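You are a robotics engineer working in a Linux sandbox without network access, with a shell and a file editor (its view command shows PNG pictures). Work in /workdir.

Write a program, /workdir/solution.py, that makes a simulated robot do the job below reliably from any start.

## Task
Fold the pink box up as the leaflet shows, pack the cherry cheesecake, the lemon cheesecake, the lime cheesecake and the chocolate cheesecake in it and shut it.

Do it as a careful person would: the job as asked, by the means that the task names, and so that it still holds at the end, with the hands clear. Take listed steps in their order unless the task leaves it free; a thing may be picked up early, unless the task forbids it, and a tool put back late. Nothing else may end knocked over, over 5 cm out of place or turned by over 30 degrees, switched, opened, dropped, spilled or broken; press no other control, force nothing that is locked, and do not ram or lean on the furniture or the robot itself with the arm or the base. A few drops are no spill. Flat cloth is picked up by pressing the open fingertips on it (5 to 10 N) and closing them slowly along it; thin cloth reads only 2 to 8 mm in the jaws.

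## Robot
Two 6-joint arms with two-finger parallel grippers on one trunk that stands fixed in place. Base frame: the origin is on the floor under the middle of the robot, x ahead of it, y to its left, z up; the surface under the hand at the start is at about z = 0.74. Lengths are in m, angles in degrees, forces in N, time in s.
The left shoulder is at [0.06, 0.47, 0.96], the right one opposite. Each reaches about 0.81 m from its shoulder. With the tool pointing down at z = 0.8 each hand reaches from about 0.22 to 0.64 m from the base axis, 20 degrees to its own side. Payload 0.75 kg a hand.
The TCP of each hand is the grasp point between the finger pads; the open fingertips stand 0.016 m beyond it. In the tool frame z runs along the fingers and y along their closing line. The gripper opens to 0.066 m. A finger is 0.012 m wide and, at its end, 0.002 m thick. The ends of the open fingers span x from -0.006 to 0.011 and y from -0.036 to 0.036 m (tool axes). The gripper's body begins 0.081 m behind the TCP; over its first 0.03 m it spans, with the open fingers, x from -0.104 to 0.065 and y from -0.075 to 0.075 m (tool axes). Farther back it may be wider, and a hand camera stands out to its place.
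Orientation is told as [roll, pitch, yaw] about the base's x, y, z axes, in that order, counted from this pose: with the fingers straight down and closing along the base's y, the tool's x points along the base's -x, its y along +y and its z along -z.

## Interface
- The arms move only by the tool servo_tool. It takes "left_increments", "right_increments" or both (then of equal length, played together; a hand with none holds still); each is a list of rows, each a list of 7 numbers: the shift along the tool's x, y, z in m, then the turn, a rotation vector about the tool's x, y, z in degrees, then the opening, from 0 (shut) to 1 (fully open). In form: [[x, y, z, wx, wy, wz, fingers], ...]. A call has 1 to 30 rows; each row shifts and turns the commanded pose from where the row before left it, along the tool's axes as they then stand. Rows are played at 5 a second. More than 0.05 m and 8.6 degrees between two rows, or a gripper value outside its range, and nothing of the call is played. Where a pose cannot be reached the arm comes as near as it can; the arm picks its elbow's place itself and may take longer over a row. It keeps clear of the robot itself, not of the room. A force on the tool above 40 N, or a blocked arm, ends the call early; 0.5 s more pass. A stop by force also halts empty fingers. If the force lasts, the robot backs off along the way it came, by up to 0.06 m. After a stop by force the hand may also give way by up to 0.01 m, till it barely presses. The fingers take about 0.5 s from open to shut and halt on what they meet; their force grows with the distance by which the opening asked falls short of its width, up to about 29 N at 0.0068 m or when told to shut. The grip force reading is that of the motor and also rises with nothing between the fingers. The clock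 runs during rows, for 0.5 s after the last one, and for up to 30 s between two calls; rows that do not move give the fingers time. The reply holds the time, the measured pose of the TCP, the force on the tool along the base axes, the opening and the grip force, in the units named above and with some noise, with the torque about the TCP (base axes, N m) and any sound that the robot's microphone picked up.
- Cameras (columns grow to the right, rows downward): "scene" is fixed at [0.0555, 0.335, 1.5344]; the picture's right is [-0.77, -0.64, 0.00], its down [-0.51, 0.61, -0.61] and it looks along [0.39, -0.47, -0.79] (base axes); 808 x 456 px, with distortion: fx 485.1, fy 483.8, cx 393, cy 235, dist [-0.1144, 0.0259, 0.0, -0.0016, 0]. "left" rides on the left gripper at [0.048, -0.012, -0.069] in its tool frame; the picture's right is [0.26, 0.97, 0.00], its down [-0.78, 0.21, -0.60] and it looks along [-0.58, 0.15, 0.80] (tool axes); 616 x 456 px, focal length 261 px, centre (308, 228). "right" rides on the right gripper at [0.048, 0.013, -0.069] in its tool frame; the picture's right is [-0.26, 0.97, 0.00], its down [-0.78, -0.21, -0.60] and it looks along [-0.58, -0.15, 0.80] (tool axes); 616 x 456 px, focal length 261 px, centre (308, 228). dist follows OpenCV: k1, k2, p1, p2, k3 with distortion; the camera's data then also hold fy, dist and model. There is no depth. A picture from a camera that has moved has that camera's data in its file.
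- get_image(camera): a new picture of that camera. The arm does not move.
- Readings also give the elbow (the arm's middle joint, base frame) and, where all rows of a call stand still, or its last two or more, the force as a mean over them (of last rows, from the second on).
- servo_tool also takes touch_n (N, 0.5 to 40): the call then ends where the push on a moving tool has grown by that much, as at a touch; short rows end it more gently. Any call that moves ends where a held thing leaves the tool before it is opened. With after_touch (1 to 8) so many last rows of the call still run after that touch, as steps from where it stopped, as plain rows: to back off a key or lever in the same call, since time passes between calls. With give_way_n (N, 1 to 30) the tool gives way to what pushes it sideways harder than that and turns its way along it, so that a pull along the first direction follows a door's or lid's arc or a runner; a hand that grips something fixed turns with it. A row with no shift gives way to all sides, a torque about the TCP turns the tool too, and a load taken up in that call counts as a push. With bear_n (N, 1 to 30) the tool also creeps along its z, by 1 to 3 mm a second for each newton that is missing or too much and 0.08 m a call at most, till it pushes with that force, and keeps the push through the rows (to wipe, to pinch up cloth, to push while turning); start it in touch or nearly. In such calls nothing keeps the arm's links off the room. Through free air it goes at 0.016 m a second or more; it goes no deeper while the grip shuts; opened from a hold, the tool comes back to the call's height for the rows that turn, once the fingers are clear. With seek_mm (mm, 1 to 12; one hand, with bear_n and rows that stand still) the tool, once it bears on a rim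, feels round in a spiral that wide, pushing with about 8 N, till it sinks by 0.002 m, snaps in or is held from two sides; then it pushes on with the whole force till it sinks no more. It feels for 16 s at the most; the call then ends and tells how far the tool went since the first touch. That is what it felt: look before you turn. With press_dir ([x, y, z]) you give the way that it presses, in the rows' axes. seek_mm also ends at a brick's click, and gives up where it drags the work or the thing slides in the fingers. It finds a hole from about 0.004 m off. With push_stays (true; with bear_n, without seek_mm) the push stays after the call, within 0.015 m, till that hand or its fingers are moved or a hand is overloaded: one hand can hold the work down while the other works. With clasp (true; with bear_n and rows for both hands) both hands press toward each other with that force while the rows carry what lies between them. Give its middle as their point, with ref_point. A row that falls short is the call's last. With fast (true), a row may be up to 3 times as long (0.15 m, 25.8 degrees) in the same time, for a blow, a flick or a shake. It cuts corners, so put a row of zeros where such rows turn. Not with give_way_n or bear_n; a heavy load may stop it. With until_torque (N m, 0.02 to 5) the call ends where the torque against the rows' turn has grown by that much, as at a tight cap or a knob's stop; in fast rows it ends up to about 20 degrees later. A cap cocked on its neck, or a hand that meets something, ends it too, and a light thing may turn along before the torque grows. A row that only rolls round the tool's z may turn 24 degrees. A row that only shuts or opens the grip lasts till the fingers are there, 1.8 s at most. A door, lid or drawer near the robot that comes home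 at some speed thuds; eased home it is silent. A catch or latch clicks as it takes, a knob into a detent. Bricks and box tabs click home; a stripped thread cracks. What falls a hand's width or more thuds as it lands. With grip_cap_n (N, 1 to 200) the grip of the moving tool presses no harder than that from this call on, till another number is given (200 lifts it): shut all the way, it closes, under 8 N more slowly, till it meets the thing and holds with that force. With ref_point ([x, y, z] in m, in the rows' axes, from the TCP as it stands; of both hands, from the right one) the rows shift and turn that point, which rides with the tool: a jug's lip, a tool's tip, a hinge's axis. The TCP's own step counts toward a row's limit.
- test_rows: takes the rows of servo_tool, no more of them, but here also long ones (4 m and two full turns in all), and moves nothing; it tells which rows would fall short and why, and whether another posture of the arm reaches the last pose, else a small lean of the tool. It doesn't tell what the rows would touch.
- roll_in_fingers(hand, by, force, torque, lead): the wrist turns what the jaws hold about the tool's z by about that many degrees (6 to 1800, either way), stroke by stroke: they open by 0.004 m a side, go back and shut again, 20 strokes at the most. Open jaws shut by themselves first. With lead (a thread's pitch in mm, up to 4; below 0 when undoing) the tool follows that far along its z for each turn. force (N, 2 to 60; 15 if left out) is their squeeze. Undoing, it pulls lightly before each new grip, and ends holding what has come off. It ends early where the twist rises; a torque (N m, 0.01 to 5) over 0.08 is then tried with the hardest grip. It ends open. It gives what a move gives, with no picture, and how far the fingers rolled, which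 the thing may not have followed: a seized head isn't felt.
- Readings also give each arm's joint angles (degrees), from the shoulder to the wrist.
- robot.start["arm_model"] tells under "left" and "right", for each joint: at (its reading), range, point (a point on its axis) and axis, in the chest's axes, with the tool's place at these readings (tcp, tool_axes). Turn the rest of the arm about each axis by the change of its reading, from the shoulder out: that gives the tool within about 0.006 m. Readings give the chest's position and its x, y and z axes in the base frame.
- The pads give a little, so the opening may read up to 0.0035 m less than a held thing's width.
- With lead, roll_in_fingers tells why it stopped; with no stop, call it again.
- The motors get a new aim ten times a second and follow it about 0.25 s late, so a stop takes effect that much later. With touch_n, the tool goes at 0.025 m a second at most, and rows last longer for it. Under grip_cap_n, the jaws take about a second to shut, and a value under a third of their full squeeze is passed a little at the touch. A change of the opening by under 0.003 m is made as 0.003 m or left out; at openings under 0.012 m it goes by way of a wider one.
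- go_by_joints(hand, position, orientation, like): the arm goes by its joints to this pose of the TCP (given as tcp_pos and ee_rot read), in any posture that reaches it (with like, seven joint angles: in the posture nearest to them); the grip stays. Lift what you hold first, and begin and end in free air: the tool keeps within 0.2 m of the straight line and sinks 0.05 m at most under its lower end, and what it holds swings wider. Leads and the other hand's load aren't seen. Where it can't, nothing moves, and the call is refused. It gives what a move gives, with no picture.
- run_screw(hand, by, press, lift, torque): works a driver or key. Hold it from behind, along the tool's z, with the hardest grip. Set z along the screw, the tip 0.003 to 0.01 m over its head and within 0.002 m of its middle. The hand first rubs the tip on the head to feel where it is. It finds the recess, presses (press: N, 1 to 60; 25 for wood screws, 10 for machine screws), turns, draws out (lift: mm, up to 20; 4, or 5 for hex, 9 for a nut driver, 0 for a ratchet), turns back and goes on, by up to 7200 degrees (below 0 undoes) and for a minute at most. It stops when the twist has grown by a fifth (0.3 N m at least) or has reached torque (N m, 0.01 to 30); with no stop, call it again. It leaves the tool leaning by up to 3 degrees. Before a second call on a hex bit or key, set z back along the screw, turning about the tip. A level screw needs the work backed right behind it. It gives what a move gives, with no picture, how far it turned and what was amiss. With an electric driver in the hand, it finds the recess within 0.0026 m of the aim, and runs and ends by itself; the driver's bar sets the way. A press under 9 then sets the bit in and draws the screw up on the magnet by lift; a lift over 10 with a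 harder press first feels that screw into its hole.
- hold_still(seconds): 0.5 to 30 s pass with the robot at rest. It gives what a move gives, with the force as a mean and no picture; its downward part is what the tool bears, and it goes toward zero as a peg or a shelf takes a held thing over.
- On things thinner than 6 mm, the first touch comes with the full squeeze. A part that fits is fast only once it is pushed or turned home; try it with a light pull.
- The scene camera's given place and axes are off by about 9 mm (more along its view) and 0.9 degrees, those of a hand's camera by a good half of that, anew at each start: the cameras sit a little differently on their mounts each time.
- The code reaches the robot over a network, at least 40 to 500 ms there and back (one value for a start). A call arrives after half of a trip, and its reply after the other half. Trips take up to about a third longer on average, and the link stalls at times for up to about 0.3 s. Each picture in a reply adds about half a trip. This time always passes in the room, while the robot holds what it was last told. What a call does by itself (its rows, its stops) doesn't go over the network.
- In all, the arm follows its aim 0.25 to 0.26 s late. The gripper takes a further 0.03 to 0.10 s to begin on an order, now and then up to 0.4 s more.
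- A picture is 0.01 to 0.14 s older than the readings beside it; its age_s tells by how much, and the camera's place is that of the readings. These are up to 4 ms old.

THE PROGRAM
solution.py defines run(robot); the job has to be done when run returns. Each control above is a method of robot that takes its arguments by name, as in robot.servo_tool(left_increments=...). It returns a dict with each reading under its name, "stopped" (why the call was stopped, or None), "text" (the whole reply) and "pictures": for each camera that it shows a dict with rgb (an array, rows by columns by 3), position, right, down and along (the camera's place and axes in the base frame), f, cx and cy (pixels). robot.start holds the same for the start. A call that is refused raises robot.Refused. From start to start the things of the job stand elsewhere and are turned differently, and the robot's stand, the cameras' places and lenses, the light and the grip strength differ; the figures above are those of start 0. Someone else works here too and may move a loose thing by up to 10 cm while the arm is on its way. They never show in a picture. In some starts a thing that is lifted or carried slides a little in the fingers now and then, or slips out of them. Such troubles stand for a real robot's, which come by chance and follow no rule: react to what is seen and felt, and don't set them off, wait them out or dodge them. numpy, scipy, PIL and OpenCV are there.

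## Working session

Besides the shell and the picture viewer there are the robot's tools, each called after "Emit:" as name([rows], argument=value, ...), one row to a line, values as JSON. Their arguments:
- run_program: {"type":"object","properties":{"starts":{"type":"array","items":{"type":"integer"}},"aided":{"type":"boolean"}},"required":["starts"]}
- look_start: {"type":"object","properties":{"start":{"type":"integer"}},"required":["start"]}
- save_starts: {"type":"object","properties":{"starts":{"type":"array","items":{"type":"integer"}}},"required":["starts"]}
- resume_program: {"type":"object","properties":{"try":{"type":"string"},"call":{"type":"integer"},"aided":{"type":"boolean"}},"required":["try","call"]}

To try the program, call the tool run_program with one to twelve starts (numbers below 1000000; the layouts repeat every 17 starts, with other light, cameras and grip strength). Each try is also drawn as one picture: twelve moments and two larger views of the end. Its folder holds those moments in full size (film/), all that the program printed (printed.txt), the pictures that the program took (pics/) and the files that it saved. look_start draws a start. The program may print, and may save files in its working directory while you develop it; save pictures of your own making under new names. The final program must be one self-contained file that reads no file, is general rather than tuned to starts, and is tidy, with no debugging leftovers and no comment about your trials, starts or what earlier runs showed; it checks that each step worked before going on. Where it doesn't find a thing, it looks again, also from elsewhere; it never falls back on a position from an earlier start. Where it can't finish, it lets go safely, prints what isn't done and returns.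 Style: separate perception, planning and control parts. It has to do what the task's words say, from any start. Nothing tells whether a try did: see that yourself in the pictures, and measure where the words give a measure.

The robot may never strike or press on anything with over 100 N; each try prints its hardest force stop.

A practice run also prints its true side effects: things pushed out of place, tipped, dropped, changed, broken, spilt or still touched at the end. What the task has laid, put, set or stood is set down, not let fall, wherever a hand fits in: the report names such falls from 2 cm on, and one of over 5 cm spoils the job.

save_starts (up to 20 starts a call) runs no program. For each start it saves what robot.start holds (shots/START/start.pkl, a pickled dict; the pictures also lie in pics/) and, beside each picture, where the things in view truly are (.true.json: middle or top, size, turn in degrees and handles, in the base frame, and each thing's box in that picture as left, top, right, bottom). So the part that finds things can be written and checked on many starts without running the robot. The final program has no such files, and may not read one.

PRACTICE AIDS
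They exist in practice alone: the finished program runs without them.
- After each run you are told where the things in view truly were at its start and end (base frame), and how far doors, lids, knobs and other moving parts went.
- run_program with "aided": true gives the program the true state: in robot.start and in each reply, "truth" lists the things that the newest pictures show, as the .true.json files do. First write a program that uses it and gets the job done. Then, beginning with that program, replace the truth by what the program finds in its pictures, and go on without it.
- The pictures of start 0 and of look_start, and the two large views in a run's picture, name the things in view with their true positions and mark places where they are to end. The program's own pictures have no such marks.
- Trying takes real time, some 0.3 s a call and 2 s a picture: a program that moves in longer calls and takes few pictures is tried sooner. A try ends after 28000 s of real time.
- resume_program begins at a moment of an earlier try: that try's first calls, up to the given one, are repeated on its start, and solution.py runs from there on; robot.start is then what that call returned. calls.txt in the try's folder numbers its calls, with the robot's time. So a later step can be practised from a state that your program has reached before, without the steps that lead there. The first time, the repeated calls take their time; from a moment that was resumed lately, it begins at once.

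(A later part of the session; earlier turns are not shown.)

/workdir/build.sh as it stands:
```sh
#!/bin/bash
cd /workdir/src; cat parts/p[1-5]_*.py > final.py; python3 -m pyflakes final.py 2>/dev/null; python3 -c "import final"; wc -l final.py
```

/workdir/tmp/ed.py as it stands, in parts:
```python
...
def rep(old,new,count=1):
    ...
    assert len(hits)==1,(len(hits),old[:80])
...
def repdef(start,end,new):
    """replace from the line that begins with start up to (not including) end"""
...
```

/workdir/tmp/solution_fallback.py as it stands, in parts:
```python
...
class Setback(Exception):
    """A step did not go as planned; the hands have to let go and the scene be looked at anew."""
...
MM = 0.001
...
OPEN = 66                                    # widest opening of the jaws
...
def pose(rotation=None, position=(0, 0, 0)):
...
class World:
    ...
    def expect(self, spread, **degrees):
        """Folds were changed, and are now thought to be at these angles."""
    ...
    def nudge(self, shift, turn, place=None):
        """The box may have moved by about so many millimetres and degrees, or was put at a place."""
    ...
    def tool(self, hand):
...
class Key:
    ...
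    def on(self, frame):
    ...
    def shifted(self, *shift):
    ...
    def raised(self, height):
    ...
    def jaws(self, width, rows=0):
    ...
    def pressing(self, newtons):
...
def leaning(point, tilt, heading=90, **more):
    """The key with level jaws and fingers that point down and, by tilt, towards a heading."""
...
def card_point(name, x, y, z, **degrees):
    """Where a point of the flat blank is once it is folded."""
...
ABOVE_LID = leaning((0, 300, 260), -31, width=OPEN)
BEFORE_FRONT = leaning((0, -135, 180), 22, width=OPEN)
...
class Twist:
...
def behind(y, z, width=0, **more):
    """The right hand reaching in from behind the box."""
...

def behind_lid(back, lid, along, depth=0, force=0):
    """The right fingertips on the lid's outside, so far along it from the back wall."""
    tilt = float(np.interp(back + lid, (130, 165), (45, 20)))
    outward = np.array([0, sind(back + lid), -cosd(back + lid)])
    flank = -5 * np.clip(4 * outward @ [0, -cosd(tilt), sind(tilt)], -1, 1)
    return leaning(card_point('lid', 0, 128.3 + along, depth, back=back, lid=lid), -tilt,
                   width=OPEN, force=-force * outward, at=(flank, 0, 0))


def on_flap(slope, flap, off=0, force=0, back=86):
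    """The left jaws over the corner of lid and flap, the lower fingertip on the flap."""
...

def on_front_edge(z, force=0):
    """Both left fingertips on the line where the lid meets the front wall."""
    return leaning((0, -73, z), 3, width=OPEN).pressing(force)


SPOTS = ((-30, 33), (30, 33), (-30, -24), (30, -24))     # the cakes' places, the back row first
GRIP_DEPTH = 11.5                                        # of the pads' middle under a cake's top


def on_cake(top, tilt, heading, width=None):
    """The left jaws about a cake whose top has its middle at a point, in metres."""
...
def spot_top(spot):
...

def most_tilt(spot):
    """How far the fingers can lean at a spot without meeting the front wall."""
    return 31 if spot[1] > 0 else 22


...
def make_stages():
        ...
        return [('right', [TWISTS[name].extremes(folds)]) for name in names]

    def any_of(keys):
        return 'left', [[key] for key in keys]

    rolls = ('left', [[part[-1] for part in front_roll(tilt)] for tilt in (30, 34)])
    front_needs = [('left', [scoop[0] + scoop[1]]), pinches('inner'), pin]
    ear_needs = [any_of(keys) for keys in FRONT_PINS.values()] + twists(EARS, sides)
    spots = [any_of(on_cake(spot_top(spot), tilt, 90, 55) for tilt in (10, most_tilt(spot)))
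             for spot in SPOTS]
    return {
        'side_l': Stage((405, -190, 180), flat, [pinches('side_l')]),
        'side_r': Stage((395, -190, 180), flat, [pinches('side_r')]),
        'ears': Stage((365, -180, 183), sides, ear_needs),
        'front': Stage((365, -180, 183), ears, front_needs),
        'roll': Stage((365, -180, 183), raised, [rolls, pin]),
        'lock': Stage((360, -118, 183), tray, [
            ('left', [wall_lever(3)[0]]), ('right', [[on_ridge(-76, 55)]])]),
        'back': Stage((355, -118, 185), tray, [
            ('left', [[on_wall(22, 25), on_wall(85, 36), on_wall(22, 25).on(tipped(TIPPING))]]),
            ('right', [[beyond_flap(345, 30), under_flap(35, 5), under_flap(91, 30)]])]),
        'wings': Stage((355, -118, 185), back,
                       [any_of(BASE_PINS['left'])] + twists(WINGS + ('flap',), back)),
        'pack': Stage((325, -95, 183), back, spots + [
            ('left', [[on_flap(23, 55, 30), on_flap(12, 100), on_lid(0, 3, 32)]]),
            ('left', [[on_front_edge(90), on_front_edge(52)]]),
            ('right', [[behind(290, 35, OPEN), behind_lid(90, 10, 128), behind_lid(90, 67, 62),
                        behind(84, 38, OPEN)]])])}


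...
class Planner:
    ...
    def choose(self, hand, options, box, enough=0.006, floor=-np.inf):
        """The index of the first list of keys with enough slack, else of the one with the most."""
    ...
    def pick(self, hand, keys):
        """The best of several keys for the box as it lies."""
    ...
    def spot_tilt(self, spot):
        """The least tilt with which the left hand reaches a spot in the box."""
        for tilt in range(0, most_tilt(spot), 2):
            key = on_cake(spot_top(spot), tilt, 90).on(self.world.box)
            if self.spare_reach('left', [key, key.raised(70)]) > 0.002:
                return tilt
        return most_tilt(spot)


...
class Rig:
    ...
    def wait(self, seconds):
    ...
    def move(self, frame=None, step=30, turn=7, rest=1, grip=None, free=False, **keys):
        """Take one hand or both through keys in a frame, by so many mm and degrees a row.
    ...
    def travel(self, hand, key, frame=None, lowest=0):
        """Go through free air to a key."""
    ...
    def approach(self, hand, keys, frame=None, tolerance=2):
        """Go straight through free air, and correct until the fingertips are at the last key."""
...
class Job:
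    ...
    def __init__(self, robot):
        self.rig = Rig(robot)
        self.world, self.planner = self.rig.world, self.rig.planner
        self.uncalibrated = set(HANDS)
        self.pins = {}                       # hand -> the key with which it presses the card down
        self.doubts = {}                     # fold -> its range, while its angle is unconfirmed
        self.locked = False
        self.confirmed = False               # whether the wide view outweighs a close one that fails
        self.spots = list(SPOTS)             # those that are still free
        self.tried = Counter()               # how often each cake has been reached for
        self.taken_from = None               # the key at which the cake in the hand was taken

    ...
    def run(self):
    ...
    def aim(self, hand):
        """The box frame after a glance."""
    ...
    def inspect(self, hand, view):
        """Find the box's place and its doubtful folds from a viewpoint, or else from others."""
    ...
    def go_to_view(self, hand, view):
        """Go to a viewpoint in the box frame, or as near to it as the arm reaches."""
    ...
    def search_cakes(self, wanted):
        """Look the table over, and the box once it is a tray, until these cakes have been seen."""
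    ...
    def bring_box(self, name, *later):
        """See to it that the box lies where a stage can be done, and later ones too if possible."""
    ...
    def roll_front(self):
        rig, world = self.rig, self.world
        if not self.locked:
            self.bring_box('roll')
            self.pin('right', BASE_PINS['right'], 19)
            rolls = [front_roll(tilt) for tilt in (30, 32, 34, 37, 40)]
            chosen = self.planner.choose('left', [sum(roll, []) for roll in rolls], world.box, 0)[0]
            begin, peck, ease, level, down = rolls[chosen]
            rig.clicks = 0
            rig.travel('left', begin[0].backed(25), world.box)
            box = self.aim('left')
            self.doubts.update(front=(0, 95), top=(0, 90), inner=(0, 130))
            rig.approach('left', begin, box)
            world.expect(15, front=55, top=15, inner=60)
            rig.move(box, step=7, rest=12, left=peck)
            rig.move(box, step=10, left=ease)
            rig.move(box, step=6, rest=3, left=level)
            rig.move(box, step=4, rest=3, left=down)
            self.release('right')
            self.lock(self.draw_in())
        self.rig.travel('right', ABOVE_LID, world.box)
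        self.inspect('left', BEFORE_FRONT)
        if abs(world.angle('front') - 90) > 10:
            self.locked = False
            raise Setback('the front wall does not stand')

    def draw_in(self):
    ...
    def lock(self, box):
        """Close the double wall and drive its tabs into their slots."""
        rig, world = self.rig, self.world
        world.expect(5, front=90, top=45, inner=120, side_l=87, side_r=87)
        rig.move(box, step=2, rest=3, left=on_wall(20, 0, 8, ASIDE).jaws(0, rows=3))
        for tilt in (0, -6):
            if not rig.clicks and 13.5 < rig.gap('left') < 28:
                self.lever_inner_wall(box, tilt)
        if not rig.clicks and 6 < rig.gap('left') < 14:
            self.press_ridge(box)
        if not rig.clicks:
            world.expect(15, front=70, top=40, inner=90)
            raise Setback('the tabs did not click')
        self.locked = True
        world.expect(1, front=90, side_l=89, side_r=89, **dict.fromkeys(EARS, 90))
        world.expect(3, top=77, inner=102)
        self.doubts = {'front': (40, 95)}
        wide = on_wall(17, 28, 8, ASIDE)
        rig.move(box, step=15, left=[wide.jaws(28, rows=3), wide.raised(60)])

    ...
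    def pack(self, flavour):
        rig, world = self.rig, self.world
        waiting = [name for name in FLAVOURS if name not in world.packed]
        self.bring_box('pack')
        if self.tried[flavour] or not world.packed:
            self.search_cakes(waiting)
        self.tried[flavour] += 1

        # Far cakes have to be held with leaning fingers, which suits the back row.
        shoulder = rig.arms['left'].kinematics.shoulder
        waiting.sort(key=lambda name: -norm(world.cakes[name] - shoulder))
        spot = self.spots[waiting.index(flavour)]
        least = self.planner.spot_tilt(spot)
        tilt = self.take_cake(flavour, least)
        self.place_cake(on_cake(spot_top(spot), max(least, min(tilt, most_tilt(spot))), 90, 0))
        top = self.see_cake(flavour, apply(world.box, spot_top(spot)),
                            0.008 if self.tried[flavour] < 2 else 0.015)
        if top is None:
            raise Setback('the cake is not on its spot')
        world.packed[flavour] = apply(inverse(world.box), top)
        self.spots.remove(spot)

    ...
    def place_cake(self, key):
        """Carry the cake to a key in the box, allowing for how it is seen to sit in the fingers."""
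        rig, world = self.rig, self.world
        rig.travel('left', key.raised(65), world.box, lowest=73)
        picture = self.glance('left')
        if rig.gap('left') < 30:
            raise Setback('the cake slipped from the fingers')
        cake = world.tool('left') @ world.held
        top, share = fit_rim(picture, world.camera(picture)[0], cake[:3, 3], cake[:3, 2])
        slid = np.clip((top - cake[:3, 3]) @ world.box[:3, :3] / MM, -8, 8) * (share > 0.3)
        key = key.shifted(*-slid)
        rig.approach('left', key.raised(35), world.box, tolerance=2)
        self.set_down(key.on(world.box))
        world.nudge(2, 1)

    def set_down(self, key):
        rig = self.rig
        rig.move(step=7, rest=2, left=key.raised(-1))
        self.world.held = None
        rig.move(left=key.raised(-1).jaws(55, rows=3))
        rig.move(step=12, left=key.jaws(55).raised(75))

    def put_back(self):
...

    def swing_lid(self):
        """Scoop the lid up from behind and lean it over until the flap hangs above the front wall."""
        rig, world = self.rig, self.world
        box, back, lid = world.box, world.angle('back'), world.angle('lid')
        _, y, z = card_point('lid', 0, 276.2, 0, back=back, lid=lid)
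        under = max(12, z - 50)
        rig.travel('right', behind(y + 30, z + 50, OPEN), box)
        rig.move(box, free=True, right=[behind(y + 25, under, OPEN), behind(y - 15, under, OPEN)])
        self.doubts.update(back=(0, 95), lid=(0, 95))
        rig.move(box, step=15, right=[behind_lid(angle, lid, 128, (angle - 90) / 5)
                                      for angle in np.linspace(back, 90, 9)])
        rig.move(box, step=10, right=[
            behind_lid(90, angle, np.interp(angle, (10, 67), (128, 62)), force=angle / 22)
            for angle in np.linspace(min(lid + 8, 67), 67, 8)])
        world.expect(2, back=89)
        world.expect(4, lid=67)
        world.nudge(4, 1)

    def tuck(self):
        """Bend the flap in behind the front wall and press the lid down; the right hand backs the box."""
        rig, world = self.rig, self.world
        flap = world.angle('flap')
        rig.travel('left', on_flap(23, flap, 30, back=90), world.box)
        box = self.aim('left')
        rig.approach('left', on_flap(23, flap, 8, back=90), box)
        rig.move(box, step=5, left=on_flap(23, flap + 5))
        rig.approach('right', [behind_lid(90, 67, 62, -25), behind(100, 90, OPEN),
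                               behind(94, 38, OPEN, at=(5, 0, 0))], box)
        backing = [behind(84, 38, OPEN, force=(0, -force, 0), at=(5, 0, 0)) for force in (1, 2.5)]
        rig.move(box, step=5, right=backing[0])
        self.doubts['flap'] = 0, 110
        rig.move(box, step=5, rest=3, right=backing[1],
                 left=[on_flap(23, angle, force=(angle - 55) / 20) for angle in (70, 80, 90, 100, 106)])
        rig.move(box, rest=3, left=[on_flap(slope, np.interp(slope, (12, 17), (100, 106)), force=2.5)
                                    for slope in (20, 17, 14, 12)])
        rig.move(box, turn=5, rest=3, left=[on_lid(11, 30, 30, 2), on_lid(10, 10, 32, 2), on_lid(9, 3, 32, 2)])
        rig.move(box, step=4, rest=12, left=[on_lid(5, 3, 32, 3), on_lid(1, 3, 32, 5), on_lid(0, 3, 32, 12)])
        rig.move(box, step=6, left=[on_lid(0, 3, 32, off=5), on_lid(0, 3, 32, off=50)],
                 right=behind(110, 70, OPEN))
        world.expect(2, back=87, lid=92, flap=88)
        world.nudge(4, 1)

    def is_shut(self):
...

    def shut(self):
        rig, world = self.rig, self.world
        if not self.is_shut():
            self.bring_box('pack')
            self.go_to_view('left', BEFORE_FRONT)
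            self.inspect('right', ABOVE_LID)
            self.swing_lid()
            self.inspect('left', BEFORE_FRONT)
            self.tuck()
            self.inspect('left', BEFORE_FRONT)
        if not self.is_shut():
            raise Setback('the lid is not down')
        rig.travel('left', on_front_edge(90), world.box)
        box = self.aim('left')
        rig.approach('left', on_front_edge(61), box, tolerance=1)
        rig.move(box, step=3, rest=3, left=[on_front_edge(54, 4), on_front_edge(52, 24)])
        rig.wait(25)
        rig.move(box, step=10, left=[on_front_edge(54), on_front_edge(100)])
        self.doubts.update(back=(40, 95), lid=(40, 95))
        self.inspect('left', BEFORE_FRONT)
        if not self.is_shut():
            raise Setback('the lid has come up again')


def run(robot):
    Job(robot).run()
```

```bash
cd /workdir; cat tmp/ed.py; cp -r src/parts tmp/parts_063; sed -n '/^class World/,$p' src/parts/p2_perception.py
```

```text
import sys,glob
def rep(old,new,count=1):
    hits=[f for f in sorted(glob.glob('/workdir/src/parts/p*.py')) if old in open(f).read()]
    assert len(hits)==1,(len(hits),old[:80])
    s=open(hits[0]).read();assert count==0 or s.count(old)==count,(s.count(old),old[:80]);open(hits[0],'w').write(s.replace(old,new))
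def repdef(start,end,new):
    """replace from the line that begins with start up to (not including) end"""
    hits=[f for f in sorted(glob.glob('/workdir/src/parts/p*.py')) if start in open(f).read()]
    assert len(hits)==1,(len(hits),start)
    s=open(hits[0]).read();assert s.count(start)==1,start;a=s.index(start);b=s.index(end,a+len(start));open(hits[0],'w').write(s[:a]+new+s[b:])
class World:
    """One Kalman filter for the arms' errors, the cameras' mounts, the box's place and its folds.

    Each arm has fixed offsets of its joints and offsets that wander as its posture changes.
    """

    OFFSETS = {'left': slice(0, 6), 'right': slice(6, 12)}
    WANDER = {'left': slice(12, 18), 'right': slice(18, 24)}
    MOUNT = {'left': slice(24, 30), 'right': slice(30, 36), 'scene': slice(36, 42)}
    PLACE = [42, 43, 44]
    FOLDS = 45
    WANDER_SIZE = np.radians([0.25, 0.25, 0.3, 0.45, 0.45, 0.4])
    REACHES = (40, 30, 20, 12, 8, 5, 3, 2.5)

    def __init__(self, start, arms):
        self.arms = arms
        self.scene = camera_pose(start['pictures']['scene'])
        self.last_seen = {hand: arms[hand].joints for hand in HANDS}
        self.board = None
        self.cakes = {}                      # flavour -> the middle of a loose cake's top
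        self.packed = {}                     # flavour -> the same of a packed one, in the box frame
        self.held = None                     # the frame of a cake's top in the left tool's
        self.state = np.zeros(self.FOLDS + BLANK.count)
        spread = np.full(len(self.state), 1e-4)
        for hand in HANDS:
            spread[self.OFFSETS[hand]] = np.radians([1.5, 1.2, 1.2, 3, 3, 3])
            spread[self.WANDER[hand]] = self.WANDER_SIZE
            spread[self.MOUNT[hand]] = 0.004, 0.004, 0.007, 0.006, 0.006, 0.006
        spread[self.MOUNT['scene']] = 0.01, 0.01, 0.01, 0.012, 0.012, 0.012
        self.covariance = np.diag(spread ** 2)

    @property
    def place(self):
        return self.state[self.PLACE]

    @property
    def box(self):
        return on_table(self.place)

    @property
    def folds(self):
        return self.state[self.FOLDS:].copy()

    def angle(self, *names):
        """The sum of these folds, in degrees."""
        return float(np.degrees(sum(self.folds[BLANK.index[name]] for name in names)))

    def reset(self, index, value, spread):
        self.state[index] = value
        self.covariance[index] = self.covariance[:, index] = 0
        self.covariance[index, index] = spread ** 2

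    def expect(self, spread, **degrees):
        """Folds were changed, and are now thought to be at these angles."""
        for name, angle in degrees.items():
            self.reset(self.FOLDS + BLANK.index[name], np.radians(angle), np.radians(spread))

    def loosen(self, spread, *names):
        """Folds may have changed by about so many degrees."""
        indices = [self.FOLDS + BLANK.index[name] for name in names]
        self.covariance[indices, indices] += np.radians(spread) ** 2

    def nudge(self, shift, turn, place=None):
        """The box may have moved by about so many millimetres and degrees, or was put at a place."""
        self.covariance[self.PLACE, self.PLACE] += np.array([shift * MM] * 2 + [np.radians(turn)]) ** 2
        if place is not None:
            self.state[self.PLACE] = place

    def memory(self, hand, joints):
        """How much of the wandering offsets still holds at these joints."""
        return np.exp(-norm(joints - self.last_seen[hand]) / 1.2)

    def offsets(self, hand, joints):
        """True joint angles less their readings."""
        wander = self.state[self.WANDER[hand]] * self.memory(hand, joints)
        return self.state[self.OFFSETS[hand]] + wander

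    def tool(self, hand):
        arm = self.arms[hand]
        return arm.kinematics.forward(arm.joints + self.offsets(hand, arm.joints))

    def camera(self, picture, state=None):
        """The true pose of a picture's camera, and its change with the state."""
        state, name = self.state if state is None else state, picture.camera
        jacobian = np.zeros((6, len(state)))
        given = self.scene
        if name in HANDS:
            joints = picture.joints + state[self.OFFSETS[name]] + state[self.WANDER[name]]
            tool, axes, points = self.arms[name].kinematics.links(joints)
            given = tool @ self.arms[name].mount
        error = state[self.MOUNT[name]]
        camera = given @ pose(rot(error[3:]), error[:3])
        jacobian[:, self.MOUNT[name]] = np.kron(np.eye(2), given[:3, :3])
        if name in HANDS:
            by_joint = np.vstack([np.cross(axes, camera[:3, 3] - points).T, axes.T])
            jacobian[:, self.OFFSETS[name]] = jacobian[:, self.WANDER[name]] = by_joint
        return camera, jacobian

    def picture(self, camera, data):
        """Prepare a new picture, letting the folds creep and its arm's offsets wander first."""
        picture = Picture(camera, data)
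        for name in list(BLANK.panels)[1:]:
            self.loosen(np.clip(self.angle(name) / 30, 0.1, 1), name)
        if camera in HANDS:
            arm, wander = self.arms[camera], self.WANDER[camera]
            picture.joints = arm.kinematics.solve(
                camera_pose(data) @ inverse(arm.mount), arm.joints)[0]
            kept = self.memory(camera, arm.joints)
            self.state[wander] *= kept
            self.covariance[wander] *= kept
            self.covariance[:, wander] *= kept
            self.covariance[wander, wander] += np.diag(
                self.WANDER_SIZE ** 2 * (1 - kept ** 2) + np.radians(0.03) ** 2)
            self.last_seen[camera] = arm.joints
        self.sort_pixels(picture)
        return picture

    def sort_pixels(self, picture):
        view = inverse(self.camera(picture)[0])
        cakes = [pose(position=top) for top in self.cake_tops().values()]
        cakes += [] if self.held is None else [self.tool('left') @ self.held]
        picture.sort_pixels([apply(view, part) for hand in HANDS for part in self.robot_parts(hand)],
                            [apply(view @ cake, CAKE_HULL) for cake in cakes],
                            view @ self.box @ BLANK.frames(self.folds))

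    def cake_tops(self):
        return {**self.cakes, **{name: apply(self.box, top) for name, top in self.packed.items()}}

    def robot_parts(self, hand):
        """Convex pieces that cover an arm and its gripper."""
        arm, block = self.arms[hand], cuboid(*[(-45, 45)] * 3)
        shoulder, elbow, _, wrist = arm.kinematics.links(arm.joints)[2][1:5]
        return [apply(self.tool(hand), piece) for piece in hand_parts(hand, arm.width)] + [
            np.vstack([block + elbow, block + end]) for end in (shoulder, wrist)]

    def fit_mount(self, picture):
        """Correct a hand camera's mount by where it shows its own open fingers."""
        arm, mount = self.arms[picture.camera], self.MOUNT[picture.camera]
        points, along, away = finger_edges(arm.width)
        red = np.ascontiguousarray(picture.colour[..., 0])

        def pixels(error, shift=0):
            view = inverse(arm.mount @ pose(rot(error[3:]), error[:3]))
            return picture.pixel(apply(view, points + shift))

        def measure(state, reach):
            error = state[mount]
            pixel = pixels(error)
            tangent = pixels(error, 0.01 * along) - pixel
            normal = unit(np.c_[tangent[:, 1], -tangent[:, 0]])
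            normal *= np.sign(dot(normal, pixels(error, MM * away) - pixel))[:, None]
            steps = np.arange(-reach - 3, reach + 3.01, 0.5)
            line = picture.sample(red, pixel[:, None] + steps[:, None] * normal[:, None])
            at = np.arange(6, len(steps) - 6)
            rise = np.log((line[:, at + 4] + 10) / (line[:, at - 4] + 10)) * (line[:, at + 4] > 60)
            best = rise.argmax(1)
            window = line[np.arange(len(best))[:, None], best[:, None] + np.arange(13)]
            finger = (window - window[:, -1:]) / (window[:, :1] - window[:, -1:] + 1e-6)
            jacobian = np.zeros((len(points), len(state)))
            jacobian[:, mount] = np.transpose(
                [dot(pixels(error + change) - pixel, normal) / 1e-6 for change in np.eye(6) * 1e-6])
            offset = steps[best] + 0.5 * np.clip(finger, 0, 1).sum(1) - 0.25
            return jacobian, offset, 1.0 * (rise.max(1) > 0.45)

        state, covariance, left = robust_update(
            self.state, self.covariance, self.state, measure, (45, 30, 20, 12, 6, 3), 0.6)
        good = np.mean(left < 0.8) > 0.6
        if good:
            self.state, self.covariance = state, covariance
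        return good

    def silhouettes(self, pictures, cameras, state):
        frames = on_table(state[self.PLACE]) @ BLANK.frames(state[self.FOLDS:])
        return [picture.silhouette(inverse(camera) @ frames)
                for picture, camera in zip(pictures, cameras)]

    def fit(self, pictures, start=None, reach=20):
        """Fit the card's outline to the pictures' edges."""
        lines = {}

        def measure_one(picture, state, reach):
            camera, by_state = self.camera(picture, state)
            box, frames = on_table(state[self.PLACE]), BLANK.frames(state[self.FOLDS:])
            line = lines[picture] = outline(picture, inverse(box) @ camera, frames)
            point, across = apply(box, line.point), line.across @ box[:3, :3].T
            jacobian = -np.c_[across, np.cross(point - camera[:3, 3], across)] @ by_state
            jacobian[:, self.PLACE] = np.c_[across[:, :2], np.cross(line.point, line.across)[:, 2]]
            pivots, axes = BLANK.hinges(frames)
            swing = np.cross(axes, line.point[:, None] - pivots)
            jacobian[:, self.FOLDS:] = dot(swing, line.across[:, None]) * BLANK.carried_by[line.panel]
            return (jacobian * line.gain[:, None], *edge_offsets(picture, line, reach))

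        def measure(state, reach):
            return map(np.concatenate, zip(*(measure_one(p, state, reach) for p in pictures)))

        state, covariance, left = robust_update(
            self.state, self.covariance, self.state if start is None else start, measure,
            [r for r in self.REACHES if r <= reach], 1.2)
        in_the_open = np.concatenate([
            line.outer & p.lit(line.pixel[:, None] + [[-2.5], [2.5]] * line.normal[:, None]).all(1)
            for p, line in lines.items()])
        tolerance = np.maximum(1.5, MM * np.concatenate([line.gain for line in lines.values()]))
        masks = self.silhouettes(pictures, [self.camera(p, state)[0] for p in pictures], state)
        votes = np.concatenate([p.evidence[mask > 0] for p, mask in zip(pictures, masks)])
        core = np.concatenate([p.core(mask, lines[p]) for p, mask in zip(pictures, masks)])
        return Fit(state, covariance, int(in_the_open.sum()),
                   int(np.sum(in_the_open & (left < tolerance))), float(votes.sum()),
                   float(np.sum(core < -0.5) / max(1, np.sum(np.abs(core) > 0.5))))

    def search(self, pictures, start, spans):
        """The state whose silhouette covers the pink best, with some entries free within spans."""
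        indices, (low, high) = list(spans), np.array(list(spans.values())).T
        cameras = [self.camera(picture, start)[0] for picture in pictures]
        random = np.random.default_rng(0)

        def filled(values):
            state = start.copy()
            state[indices] = values
            return state

        def cover(values):
            masks = self.silhouettes(pictures, cameras, filled(values))
            departure = np.abs((values - start[indices]) / (high - low)).sum()
            return sum(p.evidence[m > 0].sum() for p, m in zip(pictures, masks)) - 10 * departure

        count = min(12 * len(spans) ** 2 + 12, 240)
        tried = np.vstack([start[indices], random.uniform(low, high, (count, len(spans)))])
        scores = np.array([cover(values) for values in tried])
        for scale in 0.17 * 0.65 ** np.arange(8):
            best = np.argsort(-scores)[:2 + len(spans)]
            new = tried[random.choice(best, count // 3)]
            changed = random.uniform(size=new.shape) < max(0.5, 3 / len(spans))
            new += changed * random.normal(size=new.shape) * scale * (high - low)
            new = np.clip(new, low, high)
            tried = np.vstack([tried[best], new])
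            scores = np.r_[scores[best], [cover(values) for values in new]]
        return filled(tried[np.argmax(scores)]), scores.max()

    def around(self, shift, turn):
        """Spans of the box's place within so many millimetres and degrees."""
        sizes = shift * MM, shift * MM, np.radians(turn)
        return {i: (self.state[i] - size, self.state[i] + size) for i, size in zip(self.PLACE, sizes)}

    def adopt(self, fit):
        if fit.good:
            self.state, self.covariance = fit.state, fit.covariance
        return fit.good

    def refit(self, pictures, guess, indices):
        """Fit from a guess, without what was believed about some entries of the state."""
        before = self.state.copy(), self.covariance.copy()
        for index in indices:
            self.reset(index, guess[index], 0.15 if index >= self.PLACE[2] else 0.03)
        fit = self.fit(pictures, guess, 30)
        self.state, self.covariance = before
        return fit

    def follow(self, pictures, doubts=None, anywhere=False):
        """Update the box from pictures; doubts gives the range of folds that may be far off."""
        spans = {self.FOLDS + BLANK.index[name]: np.radians(span)
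                 for name, span in (doubts or {}).items()}
        fit = self.fit(pictures)
        if spans and fit.good:
            guess, cover = self.search(pictures, fit.state, spans)
            changed = [i for i in spans if abs(guess[i] - fit.state[i]) > np.radians(6)]
            if changed and cover > fit.cover + 15:
                fit = fit.or_else(self.refit(pictures, guess, changed), 0)
        free = {*self.PLACE, *self.FOLDS + np.flatnonzero(np.abs(self.folds) > np.radians(5))}
        if not (fit.sure if anywhere else fit.good):
            fit = fit.or_else(self.refit(pictures, self.state, free), 25)
        return self.adopt(self.fit_widely(pictures, fit, spans, {*free, *spans}) if anywhere else fit)

    def fit_widely(self, pictures, fit, spans, free):
        """Try to better an unsure fit from other places of the box and other angles within spans."""
        def from_elsewhere(shift, turn):
            guess = self.search(pictures, self.state, {**self.around(shift, turn), **spans})[0]
            return self.refit(pictures, guess, free)

        if not fit.sure:
            fit = fit.or_else(from_elsewhere(30, 10), 25)
        if not fit.good:
            fit = from_elsewhere(130, 45)
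        for index, span in spans.items():
            for angle in np.linspace(*span, 6) if fit.good and not fit.sure else ():
                guess = fit.state.copy()
                guess[index] = angle
                fit = fit.or_else(self.refit(pictures, guess, free), 20)
        return fit

    def align(self, picture):
        """Fit the first picture of a camera whose pose is still several degrees off."""
        guess = self.search([picture], self.state, self.around(50, 12))[0]
        return self.adopt(self.fit([picture], guess, 30))

    def find_blank(self, pictures, cell=0.005):
        """Search the whole table for the flat blank."""
        grid, votes = level_grid(TABLE, (0.1, -0.75), (0.85, 0.5), cell), 0
        for picture in pictures:
            points = apply(inverse(self.camera(picture)[0]), grid)
            pixels = picture.pixel(points) / Picture.SHRINK
            votes += picture.shows(points) * picture.sample(picture.evidence, pixels)
        template = np.zeros((131, 131), np.float32)
        for piece in BLANK.pieces:
            cv2.fillConvexPoly(template, np.int32(np.round(piece.corners[:, ::-1] / cell + 65)), 1)
        guess = self.state.copy()
        guess[self.PLACE] = best_match(grid, votes, template, range(0, 360, 3))[0]
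        return self.adopt(self.refit(pictures, guess, self.PLACE))


def level_grid(height, low, high, cell):
    axes = [np.arange(a, b, cell) for a, b in zip(low, high)]
    return np.stack(np.meshgrid(*axes, [height], indexing='ij'), -1)[:, :, 0]


def best_match(grid, votes, template, turns):
    """The place (x, y, yaw) at which a square template gathers the most votes, and how many."""
    best, middle = (None, -np.inf), (len(template) - 1) / 2
    for turn in turns:
        turned = cv2.warpAffine(template, cv2.getRotationMatrix2D((middle, middle), turn, 1),
                                template.shape)
        score = cv2.filter2D(np.float32(votes), -1, turned, borderType=cv2.BORDER_CONSTANT)
        peak = np.unravel_index(score.argmax(), score.shape)
        if score[peak] > best[1]:
            best = np.r_[grid[peak][:2], np.radians(turn)], score[peak]
    return best


def plan_view(picture, camera, height, low, high, cell):
    """A level plane's points, their log colours, and which of them are in the open."""
    grid = level_grid(height, low, high, cell)
    points = apply(inverse(camera), grid)
    pixels = picture.pixel(points)
    clear = picture.shows(points) & (picture.sample(picture.robot, pixels) < 0.5)
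    return grid, np.log(picture.sample(picture.colour, pixels) + 6), clear


def find_board(views, cell=0.004):
    """The place of the blue-grey board from (picture, camera) views, or None."""
    votes = 0
    for picture, camera in views:
        grid, colour, clear = plan_view(picture, camera, TABLE + BOARD_SIZE[2] * MM,
                                        (0.15, -0.2), (0.72, 0.36), cell)
        if clear.sum() > 3000:
            clear &= colour[..., 1] > np.median(colour[..., 1][clear]) - 0.7
            blue = colour @ [-1, -1, 2] - 3 * np.maximum(0, colour @ [1, -2, 1] - 0.15)
            votes += clear * np.clip((blue - np.percentile(blue[clear], 35) - 0.75) / 0.3, -1, 1)
    if np.isscalar(votes):
        return None
    x, y = np.meshgrid(*[np.arange(-48, 49) * cell / MM] * 2, indexing='ij')
    beyond = np.maximum(np.abs(x) - BOARD_SIZE[0] / 2, np.abs(y) - BOARD_SIZE[1] / 2)
    template = np.where(beyond < 0, 1.0, -1.0 * (beyond < 16)) / np.sum(beyond < 0)
    place, score = best_match(grid, votes, np.float32(template), range(-90, 90, 2))
    return place if score > 0.45 else None


Sighting = namedtuple('Sighting', 'score top tint')


def find_cakes(picture, camera, height, low=(0.2, -0.3), high=(0.72, 0.36)):
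    """The rings of cream at a height, the clearest first, with their toppings' colour against it."""
    grid, colour, clear = plan_view(picture, camera, height, low, high, MM)
    rows, columns = clear.shape
    margin, bearings = 32, np.arange(24) * 15
    green = np.pad(cv2.GaussianBlur(colour[..., 1], (0, 0), 0.8), margin)
    blue = np.pad(cv2.GaussianBlur(colour[..., 2], (0, 0), 2), margin)
    clear = np.pad(clear, margin)

    def out(image, bearing, *radii):
        corners = [(margin + round(r * cosd(bearing)), margin + round(r * sind(bearing)))
                   for r in radii]
        return np.array([image[i:i + rows:2, j:j + columns:2] for i, j in corners])

    total = seen = 0
    for bearing in bearings:
        edge = out(green, bearing, 19, 21, 23).max(0) - out(green, bearing, 25, 27, 29).min(0)
        topping = out(blue, bearing, 19, 21, 23).max(0) - out(blue, bearing, 11).min(0)
        visible = out(clear, bearing, 20, 28).all(0)
        total = total + visible * np.clip(np.minimum(edge, topping) / 0.25, -1, 1)
        seen = seen + visible
    score = cv2.GaussianBlur(np.float32(total / np.maximum(seen, 20)), (0, 0), 1)

    colour = np.pad(colour, ((margin, margin), (margin, margin), (0, 0)))
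    ring = np.round(20.5 * np.array([cosd(bearings), sind(bearings)])).astype(int)
    sightings = []
    while score.max() > 0.5:
        i, j = np.unravel_index(score.argmax(), score.shape)
        u, v = margin + 2 * i, margin + 2 * j
        tint = np.median(colour[u - 9:u + 10, v - 9:v + 10], axis=(0, 1)) \
            - np.median(colour[u + ring[0], v + ring[1]], axis=0)
        sightings.append(Sighting(float(score[i, j]), grid[2 * i, 2 * j], tint))
        cv2.circle(score, (int(j), int(i)), 20, 0, -1)
    return sightings


def flavour_of(tint):
    """Which cake has a topping of this log colour against its cream."""
    known = {'cherry': (-0.25, -1.15), 'lemon': (0, -0.1), 'lime': (-0.5, -0.25),
             'chocolate': (-1.1, -1.35)}
    weights = np.array([[2, -2], [1, 0]])
    return min(known, key=lambda name: norm(weights @ (tint[:2] - known[name])))


def fit_rim(picture, camera, guess, up=UP):
    """The middle of a cake's top from the edge of its cream, and the share of it that was seen."""
    bearings = np.arange(60)[:, None] * 6
    first = unit(np.cross(up, [1, 0, 0]))
    spokes = cosd(bearings) * first + sind(bearings) * np.cross(up, first)
    green = np.ascontiguousarray(picture.colour[..., 1])

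    def measure(top, reach):
        steps = np.arange(-reach - 1, reach + 1.01, 0.25)
        points = top + (CREAM_RADIUS + steps)[:, None] * spokes[:, None] * MM
        pixels = picture.pixel(apply(inverse(camera), points))
        line = picture.sample(green, pixels)
        drop = (line[:, :-4] - line[:, 4:]) / (line.max(1, keepdims=True) + 10)
        near_peak = np.abs(np.arange(drop.shape[1]) - drop.argmax(1)[:, None]) <= 3
        weight = np.maximum(drop, 0) ** 2 * near_peak + 1e-9
        clear = picture.inside(pixels).all(1) & (picture.sample(picture.robot, pixels).max(1) < 0.5)
        ray = top + CREAM_RADIUS * MM * spokes - camera[:3, 3]
        jacobian = (spokes - up * (dot(ray, spokes) / (ray @ up))[:, None]) / MM
        return jacobian, weight @ steps[2:-2] / weight.sum(1), 1.0 * (clear & (drop.max(1) > 0.08))

    guess = np.array(guess, float)
    top, _, left = robust_update(guess, np.diag([0.02, 0.02, 0.004]) ** 2, guess, measure,
                                 (5, 4, 3, 2), 1.0)
    return top, float(np.mean(left < 0.6))
```

```bash
cd /workdir; sed -n 55,140p src/devlog.py | cut -c1-260; cat l.sh; cat tmp/t3.py | cut -c1-220
```

```text
        try:old(s,*a,**k)
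        finally:
            B=s.world.box;r=G.get('lastm') or {}
            for h in HANDS:
                if h in k and r.get(h+'_force'):log('    m',where(),h[0],'tip',ints(apply(inverse(B),apply(s.world.tool(h),TIP))*1e3),'err',ints(s.error(h)@B[:3,:3]*1e3),'F',ints(np.array(r.get(h+'_mean force',r[h+'_force']))@B[:3,:3]),'w%.1f sq%.0f'%(s.gap(h)
            if G.get('probe') and re.search(G['probe'],where()) and not sys.exc_info()[0] and not k.get('free'):
                s.call('get_image',camera='scene');log('      probe',brief(true_folds(G['truth'])))
    @wrap(World,'adopt')
    def _(old,s,fit):
        G['fit']=fit;return old(s,fit)
    def looked(old,s,pics,*a,**k):
        ps=pics if isinstance(pics,list) else [pics];before=copy.deepcopy(s);t0=time.process_time()
        ok=old(s,pics,*a,**k);f=G['fit'];n=ps[0].call
        pickle.dump((before,[(p.camera,p.call,p.joints,p.data) for p in ps],a,k,G['truth']),open(f'w{n:04d}.pkl','wb'))
        o=overlay(s,ps[0],f.state);cv2.putText(o,f'{n} {where()[-30:]} {"" if ok else "BAD"}',(5,20),0,.6,(255,255,255),2);cv2.imwrite(f'v{n:04d}.jpg',o)
        log('  see',where(),ps[0].camera[0],'ok' if ok else 'BAD',f'{f.matched}/{f.edges} s{f.stray:.3f} c{f.cover:.0f} {time.process_time()-t0:.1f}s',compare(s));return ok
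    for n in('follow','align','find_blank'):wrap(World,n)(looked)
    @wrap(World,'fit_mount')
    def _(old,s,p):
        ok=old(s,p);log('  mount',p.camera,ok,ints(s.state[s.MOUNT[p.camera]]*1e3));return ok
    @wrap(Planner,'station')
    def _(old,s,names,places,*a):
        t0=time.process_time();r=old(s,names,places,*a)
        if len(places)>1:log('  station',names,None if r[0] is None else ints(r[0]*[1e3,1e3,57.3]),'%.0f'%(r[1]*1e3),'%.1fs'%(time.process_time()-t0))
        return r
    def cakes():return ' '.join(t['name'][:3]+ints(np.array(t['centre'])*1e3)+('tilt%d'%t['tilt'] if t['tilt']>3 else '') for t in G['truth'] if t['name'].endswith('cheesecake'))
    @wrap(Job,'see_cake')
    def _(old,s,fl,*a):
        r=old(s,fl,*a);log('  cake',fl,None if r is None else ints(r*1e3),'| T',cakes());return r
    def rim(pic,cam,guess,up=None,old=F.fit_rim):
        if up is None:return old(pic,cam,guess)
        r=old(pic,cam,guess,up);log('  inhand',ints((r[0]-guess)*1e3),'share %.2f'%r[1],ints(r[0]*1e3),'| T',cakes());return r
    F.fit_rim=rim
    @wrap(Job,'search_cakes')
    def _(old,s,*a):
        try:old(s,*a)
        finally:log('  cakes',' '.join(k[:3]+ints(v*1e3) for k,v in s.world.cakes.items()),'board',None if s.world.board is None else ints(s.world.board*[1e3,1e3,57.3]),'| T',cakes())
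    def save(s,tag):
        r=s.rig.robot;s.rig.robot=None
        try:pickle.dump((s,G['step'],G['calls'],G['t']),open(f'job_c{G["calls"]:04d}_t{G["t"]:.1f}_{tag}.pkl','wb'))
        finally:s.rig.robot=r
    @wrap(Job,'persist')
    def _(old,s,title,action):
        G['step']=G['titles'].index(title);log('STEP',title,time.strftime('%X'),'cpu %.0f'%time.process_time());save(s,'step')
        if G.get('until') and title.startswith(G['until']):raise SystemExit
        def act():
            try:action()
            except Setback as e:log('SETBACK',title,':',e,'@',' '.join(f'{f.name}:{f.lineno}' for f in traceback.extract_tb(e.__traceback__) if f.filename.endswith('final.py'))[-150:]);G['setbacks']=G.get('setbacks',0)+1;raise
        return old(s,title,act)
    @wrap(Job,'recover')
    def _(old,s):
        save(s,'recover')
        if G.get('setbacks',0)>G.get('patience',99):raise SystemExit
        try:old(s)
        except Setback as e:log('SETBACK in recover:',e,'@',' '.join(f'{f.name}:{f.lineno}' for f in traceback.extract_tb(e.__traceback__) if f.filename.endswith('final.py'))[-150:]);G['setbacks']=G.get('setbacks',0)+1;raise
def upgrade(job):
    job.__dict__.setdefault("confirmed",False)
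    w=job.world
    if not hasattr(w,'packed'):w.packed={};w.held=None;job.spots=list(SPOTS);job.tried=Counter();job.taken_from=None
def main(robot,until=None,patience=99,prepare=None,probe=None):
    G['probe']=probe
    G['f']=open('out.txt','w');G['until']=until;G['patience']=patience;install();F.print=lambda *a:log('PRINT',*a)
    st=robot.start;first=0;rec=False
    try:
        if st['t']>0:
            log('start t',st['t'],st['left_tcp_pos'],st['right_tcp_pos'])
            near=lambda f:abs(float(f.split('_t')[-1].split('_')[0])-st['t'])
            for f in sorted((f for f in sorted(glob.glob('/workdir/runs/*_'+os.getcwd().split('_')[-1]+'/job_*.pkl'))[::-1] if near(f)<5),key=near):
                job,first,G['calls'],G['t']=pickle.load(open(f,'rb'));rec='recover' in f
                if all(norm(job.rig.arms[h].reading[:3,3]-st[h+'_tcp_pos'])<0.003 for h in HANDS):break
            else:raise RuntimeError('no pickle')
            [a.__dict__.setdefault(k,False) for a in job.rig.arms.values() for k in('adrift','holding')];log('resumed',f);upgrade(job);job.rig.robot=robot
        else:job=Job(robot)
        steps=job.steps();G['titles']=[t for t,_ in steps];G['step']=first
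        Job.steps=(lambda old:lambda s:old(s)[first:])(Job.steps)
        for h,k in list(job.pins.items()):
            if h=='right':job.pins[h]=BASE_PINS['right'][0]
        if prepare:prepare(job)
        if rec:job.recover()
        job.run()
    except SystemExit:log('EXIT')
    except Exception:log('CRASH',traceback.format_exc())
    log('END',time.strftime('%X'),'cpu %.0f'%time.process_time())
#!/bin/bash
# l.sh RUN [start] : summary of all starts of a run, or the log of one
cd /workdir/runs
if [ -z "$2" ]; then for d in $(ls -d $1_* | sort -V); do echo "== $d: $(grep STEP $d/out.txt | tail -1 | cut -c1-60) // $(tail -1 $d/out.txt | cut -c1-40)"; grep -E "SETBACK|CRASH|Error|REFUSED|Not done" $d/out.txt | cut -c1-${W:-190}; done
else grep -E "${3:-.}" $1_start$2/out.txt | awk -v a=${A:-0} -v b=${B:-99999} '{c=substr($2,2)+0; if($2!~/^c[0-9]/||(c>=a&&c<=b))print}' | cut -c1-${W:-190}; fi
from off1 import *
BOARD={2:(415,56,-84),6:(434,82,-78),9:(467,135,-108),10:(407,68,114),12:(500,128,-97)}
def setup(s):
    j,st,T=load(s);w=j.world
    b=BOARD.get(s) or (*np.array(T['cake board']['centre'][:2])*1e3,T['cake board']['yaw'])
    w.board=np.array([b[0]/1e3,b[1]/1e3,np.radians(b[2]+90)])
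    w.cakes={f:apply(on_table(w.board),(d/1e3,0,0.0335)) for f,d in zip(FLAVOURS,(-120,-40,40,120))}
    w.state[w.PLACE]=*T['pink box']['centre'][:2],np.radians(T['pink box']['yaw']%360)
    j.rig.arms['left'].joints=np.radians([-40,18,83,0,80,43])*np.sign(j.rig.arms['left'].joints[0]*0+1)*[-1,1,1,1,1,1] if s==12 else j.rig.arms['left'].joints
    return j
if __name__=='__main__':
  for s in eval(sys.argv[1]):
    j=setup(s);w=j.world;P=j.planner;o=[];t0=time.time()
    for names in(['side_l'],['side_r'],['ears','front','roll'],['front','roll'],['roll'],['lock'],['back','wings'],['wings'],['pack']):
        n=names[0];w.state[w.FOLDS:]=STAGES[n].folds
        if P.suits(n) and n!='lock':o.append(n+' ok');continue
        pl=P.places_near(n,n!='side_l')
        if n=='lock':pl=P.places_ahead('lock')
        p,sl=P.station(names,pl);tag=''
        if len(names)>1 and sl<0.002:p,sl=P.station(names[:1],pl);tag='*'
        if p is None:o.append(n+' NONE');continue
        w.state[w.PLACE]=p;o.append('%s%s(%.0f %.0f %.0f|%.0f)'%(n,tag,*p*[1e3,1e3,57.3],sl*1e3))
    print(s,' '.join(o),'%.0fs'%(time.time()-t0),flush=True)
```

```bash
cd /workdir/tmp; cat > e64.py <<'EOF'
from ed import *
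# --- spots
rep("SPOTS = ((-30, 33), (30, 33), (-30, -24), (30, -24))     # the cakes' places, the back row first",
    "SPOTS = ((-28, 33), (28, 33), (-28, -23), (28, -23))     # the cakes' places, the back row first")
rep("GRIP_DEPTH = 11.5                                        # of the pads' middle under a cake's top\n",
    "GRIP_DEPTH = 11.5                                        # of the pads' middle under a cake's top\n"
    "CAKE_FREE = 52                                           # the opening that lets a cake go\n")
rep('''def most_tilt(spot):''','''def on_spot(spot, tilt, width=None):
    """The left jaws about a cake on a spot; in the back row the hand keeps off the side wall."""
    return on_cake(spot_top(spot), tilt, 90 - 15 * np.sign(spot[0]) * (spot[1] > 0), width)


def most_tilt(spot):''')
rep("    return 31 if spot[1] > 0 else 22","    return 31 if spot[1] > 0 else 20")
rep('''    spots = [any_of(on_cake(spot_top(spot), tilt, 90, 55) for tilt in (10, most_tilt(spot)))
             for spot in SPOTS]
''','''    spots = [any_of(on_spot(spot, tilt, CAKE_FREE) for tilt in (10, most_tilt(spot))) for spot in SPOTS]
''')
rep("            key = on_cake(spot_top(spot), tilt, 90).on(self.world.box)","            key = on_spot(spot, tilt).on(self.world.box)")
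rep("        self.place_cake(on_cake(spot_top(spot), max(least, min(tilt, most_tilt(spot))), 90, 0))",
    "        self.place_cake(on_spot(spot, max(least, min(tilt, most_tilt(spot))), 0))")
rep('''        slid = np.clip((top - cake[:3, 3]) @ world.box[:3, :3] / MM, -8, 8) * (share > 0.3)
        key = key.shifted(*-slid)
''','''        slid = (top - cake[:3, 3]) @ world.tool('left')[:3, :3] * [1, 0, 1] * (share > 0.3)
        key = key.shifted(*-np.clip(key.pose[:3, :3] @ slid / MM, -6, (6, 6, 0)))
''')
rep('''        rig.move(left=key.raised(-1).jaws(55, rows=3))
        rig.move(step=12, left=key.jaws(55).raised(75))
''','''        rig.move(left=key.raised(-1).jaws(CAKE_FREE, rows=3))
        rig.move(step=12, left=key.jaws(CAKE_FREE).raised(75))
''')
# --- the lid
rep('''def behind_lid(back, lid, along, depth=0, force=0):
    """The right fingertips on the lid's outside, so far along it from the back wall."""
    tilt = float(np.interp(back + lid, (130, 165), (45, 20)))
''','''def behind_lid(back, lid, depth=0, force=0):
    """The right fingertips on the lid's outside, the nearer to its hinge the more it is bent."""
    along, tilt = np.interp(lid, (10, 67), (128, 62)), np.interp(back + lid, (130, 165), (45, 20))
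''')
rep('''            ('right', [[behind(290, 35, OPEN), behind_lid(90, 10, 128), behind_lid(90, 67, 62),
                        behind(84, 38, OPEN)]])])}''','''            ('right', [[behind(290, 35, OPEN), behind_lid(90, 10), behind_lid(90, 67),
                        behind(84, 38, OPEN)]])])}''')
repdef("    def swing_lid(self):","        world.expect(2, back=89)",'''    def swing_lid(self):
        """Take the lid up from behind and lean it over until the flap hangs above the front wall."""
        rig, world = self.rig, self.world
        if world.angle('back', 'lid') < 60:
            self.inspect('right', ABOVE_LID)
        box, back, lid = world.box, world.angle('back'), min(world.angle('lid'), 67)
        if back + lid < 60:
            _, y, z = card_point('lid', 0, 276.2, 0, back=back, lid=lid)
            under = max(12, z - 50)
            rig.travel('right', behind(y + 30, z + 50, OPEN), box)
            rig.move(box, free=True, right=[behind(y + 25, under, OPEN), behind(y - 15, under, OPEN)])
        else:
            rig.travel('right', behind_lid(back, world.angle('lid'), -35), box)
        self.doubts.update(back=(0, 95), lid=(0, 95))
        rig.move(box, step=15, right=[behind_lid(angle, lid, (angle - 90) / 5)
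                                      for angle in np.linspace(back, 90, 9)])
        rig.move(box, step=10, right=[behind_lid(90, angle, force=angle / 22)
                                      for angle in np.linspace(min(lid + 8, 67), 67, 8)])
''')
rep('''        flap = world.angle('flap')
        rig.travel('left', on_flap(23, flap, 30, back=90), world.box)''','''        flap = world.angle('flap')
        self.doubts.update(back=(0, 95), lid=(0, 95), flap=(0, 110))
        rig.travel('left', on_flap(23, flap, 30, back=90), world.box)''')
rep("        self.doubts['flap'] = 0, 110\n","")
rep("[behind_lid(90, 67, 62, -25), behind(100, 90, OPEN),","[behind_lid(90, 67, -25), behind(100, 90, OPEN),")
repdef("    def shut(self):","\n\ndef run(robot):",'''    def shut(self):
        self.go_to_view('right', ABOVE_LID)
        self.check_front()
        if not self.is_shut():
            if self.world.angle('back', 'lid') < 130:
                self.bring_box('pack')
                self.go_to_view('left', BEFORE_FRONT)
            self.swing_lid()
            self.inspect('left', BEFORE_FRONT)
            self.tuck()
            self.inspect('left', BEFORE_FRONT)
        if not self.is_shut():
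            raise Setback('the lid is not down')
        self.press_front(25)
        self.doubts.update(back=(40, 95), lid=(40, 95))
        self.inspect('left', BEFORE_FRONT)
        if not self.is_shut():
            raise Setback('the lid has come up again')
''')
# --- pressing the tabs home
rep('''        self.rig.travel('right', ABOVE_LID, world.box)
        self.inspect('left', BEFORE_FRONT)
        if abs(world.angle('front') - 90) > 10:
            self.locked = False
            raise Setback('the front wall does not stand')
''','''        self.go_to_view('right', ABOVE_LID)
        self.check_front()
        self.press_front(15)

    def check_front(self):
        """See that the front wall stands with its inner wall down."""
        self.doubts.update(front=(40, 95), inner=(10, 110))
        self.inspect('left', BEFORE_FRONT)
        self.locked = self.world.angle('front') > 80 and self.world.angle('front', 'top', 'inner') > 245
        if not self.locked:
            raise Setback('the front wall is not locked')

    def press_front(self, seconds):
        """Bear on the front wall, and on the lid if it is down: tabs go home and folds take a set."""
        rig = self.rig
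        tilt = LEANS[self.planner.choose(
            'left', [[on_front_edge(z, tilt) for z in (90, 52)] for tilt in LEANS], self.world.box, 0)[0]]
        key = functools.partial(on_front_edge, tilt=tilt)
        rig.travel('left', key(90), self.world.box)
        box = self.aim('left')
        rig.approach('left', key(61), box, tolerance=1)
        rig.move(box, step=3, rest=3, left=[key(54).pressing(4), key(52).pressing(24)])
        rig.wait(seconds)
        rig.move(box, step=10, left=[key(54), key(100)])
        self.world.nudge(2, 1)
''')
rep('''def on_front_edge(z, force=0):
    """Both left fingertips on the line where the lid meets the front wall."""
    return leaning((0, -73, z), 3, width=OPEN).pressing(force)
''','''def on_front_edge(tilt):
    """Both left fingertips on the front wall's top, where the lid meets it."""
    return leaning((0, -73, 52), tilt, width=OPEN)
''')
rep('''        tilt = LEANS[self.planner.choose(
            'left', [[on_front_edge(z, tilt) for z in (90, 52)] for tilt in LEANS], self.world.box, 0)[0]]
        key = functools.partial(on_front_edge, tilt=tilt)
        rig.travel('left', key(90), self.world.box)
        box = self.aim('left')
        rig.approach('left', key(61), box, tolerance=1)
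        rig.move(box, step=3, rest=3, left=[key(54).pressing(4), key(52).pressing(24)])
        rig.wait(seconds)
        rig.move(box, step=10, left=[key(54), key(100)])
''','''        key = self.planner.pick('left', [on_front_edge(tilt) for tilt in (3, 6, 9, 12)])
        rig.travel('left', key.raised(38), self.world.box)
        box = self.aim('left')
        rig.approach('left', key.raised(9), box, tolerance=1)
        rig.move(box, step=3, rest=3, left=[key.raised(2).pressing(4), key.pressing(24)])
        rig.wait(seconds)
        rig.move(box, step=10, left=[key.raised(2), key.raised(48)])
''')
rep("            ('left', [[on_front_edge(90), on_front_edge(52)]]),\n","            ('left', [[on_front_edge(3).raised(38), on_front_edge(3)]]),\n")
rep('''        self.locked = True
        world.expect(1, front=90''','''        self.locked = True
        world.expect(1, front=90''')
rep("        self.doubts = {'front': (40, 95)}\n        wide","        self.doubts = {}\n        wide")
rep('''        self.bring_box('pack')
        if self.tried[flavour] or not world.packed:
            self.search_cakes(waiting)
''','''        self.bring_box('pack')
        if self.tried[flavour] or not world.packed:
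            self.check_front()
            self.press_front(10)
            self.search_cakes(waiting)
''')
EOF
python3 e64.py && cd .. && ./build.sh && cd tmp && python3 t3.py "(2,5,6,9,10,12,14,15)"
```

```text
2641 final.py
2 side_l ok side_r ok ears*(380 -204 183|12) front(320 -228 183|8) roll ok lock(314 -120 183|23) back ok wings(325 -118 192|13) pack(310 -107 183|15) 16s
5 side_l(405 -226 184|15) side_r ok ears ok front(320 -216 183|9) roll ok lock(315 -124 183|23) back ok wings(325 -130 192|14) pack(310 -107 183|11) 11s
6 side_l ok side_r ok ears(365 -204 183|5) front ok roll ok lock(360 -112 183|17) back ok wings ok pack(325 -95 183|13) 5s
9 side_l ok side_r ok ears(365 -180 176|12) front ok roll ok lock(370 -104 176|17) back ok wings(325 -118 192|13) pack(325 -95 183|20) 15s
10 side_l ok side_r ok ears*(410 -228 183|13) front*(320 -240 197|7) roll(365 -192 176|14) lock(350 -123 192|8) back*(385 -118 199|7) wings(325 -142 192|15) pack(295 -131 183|-1) 37s
12 side_l(405 -190 168|55) side_r ok ears(365 -180 176|12) front ok roll ok lock(370 -104 176|17) back ok wings(325 -118 192|13) pack(325 -95 183|20) 15s
14 side_l ok side_r(380 -226 180|15) ears ok front(350 -204 183|13) roll ok lock(346 -120 183|17) back ok wings(325 -118 192|13) pack(310 -95 183|14) 7s
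15 side_l(360 -190 205|-9) side_r(395 -202 180|23) ears ok front(335 -216 183|9) roll ok lock(330 -116 183|27) back ok wings(325 -118 192|13) pack(325 -95 183|18) 12s
```

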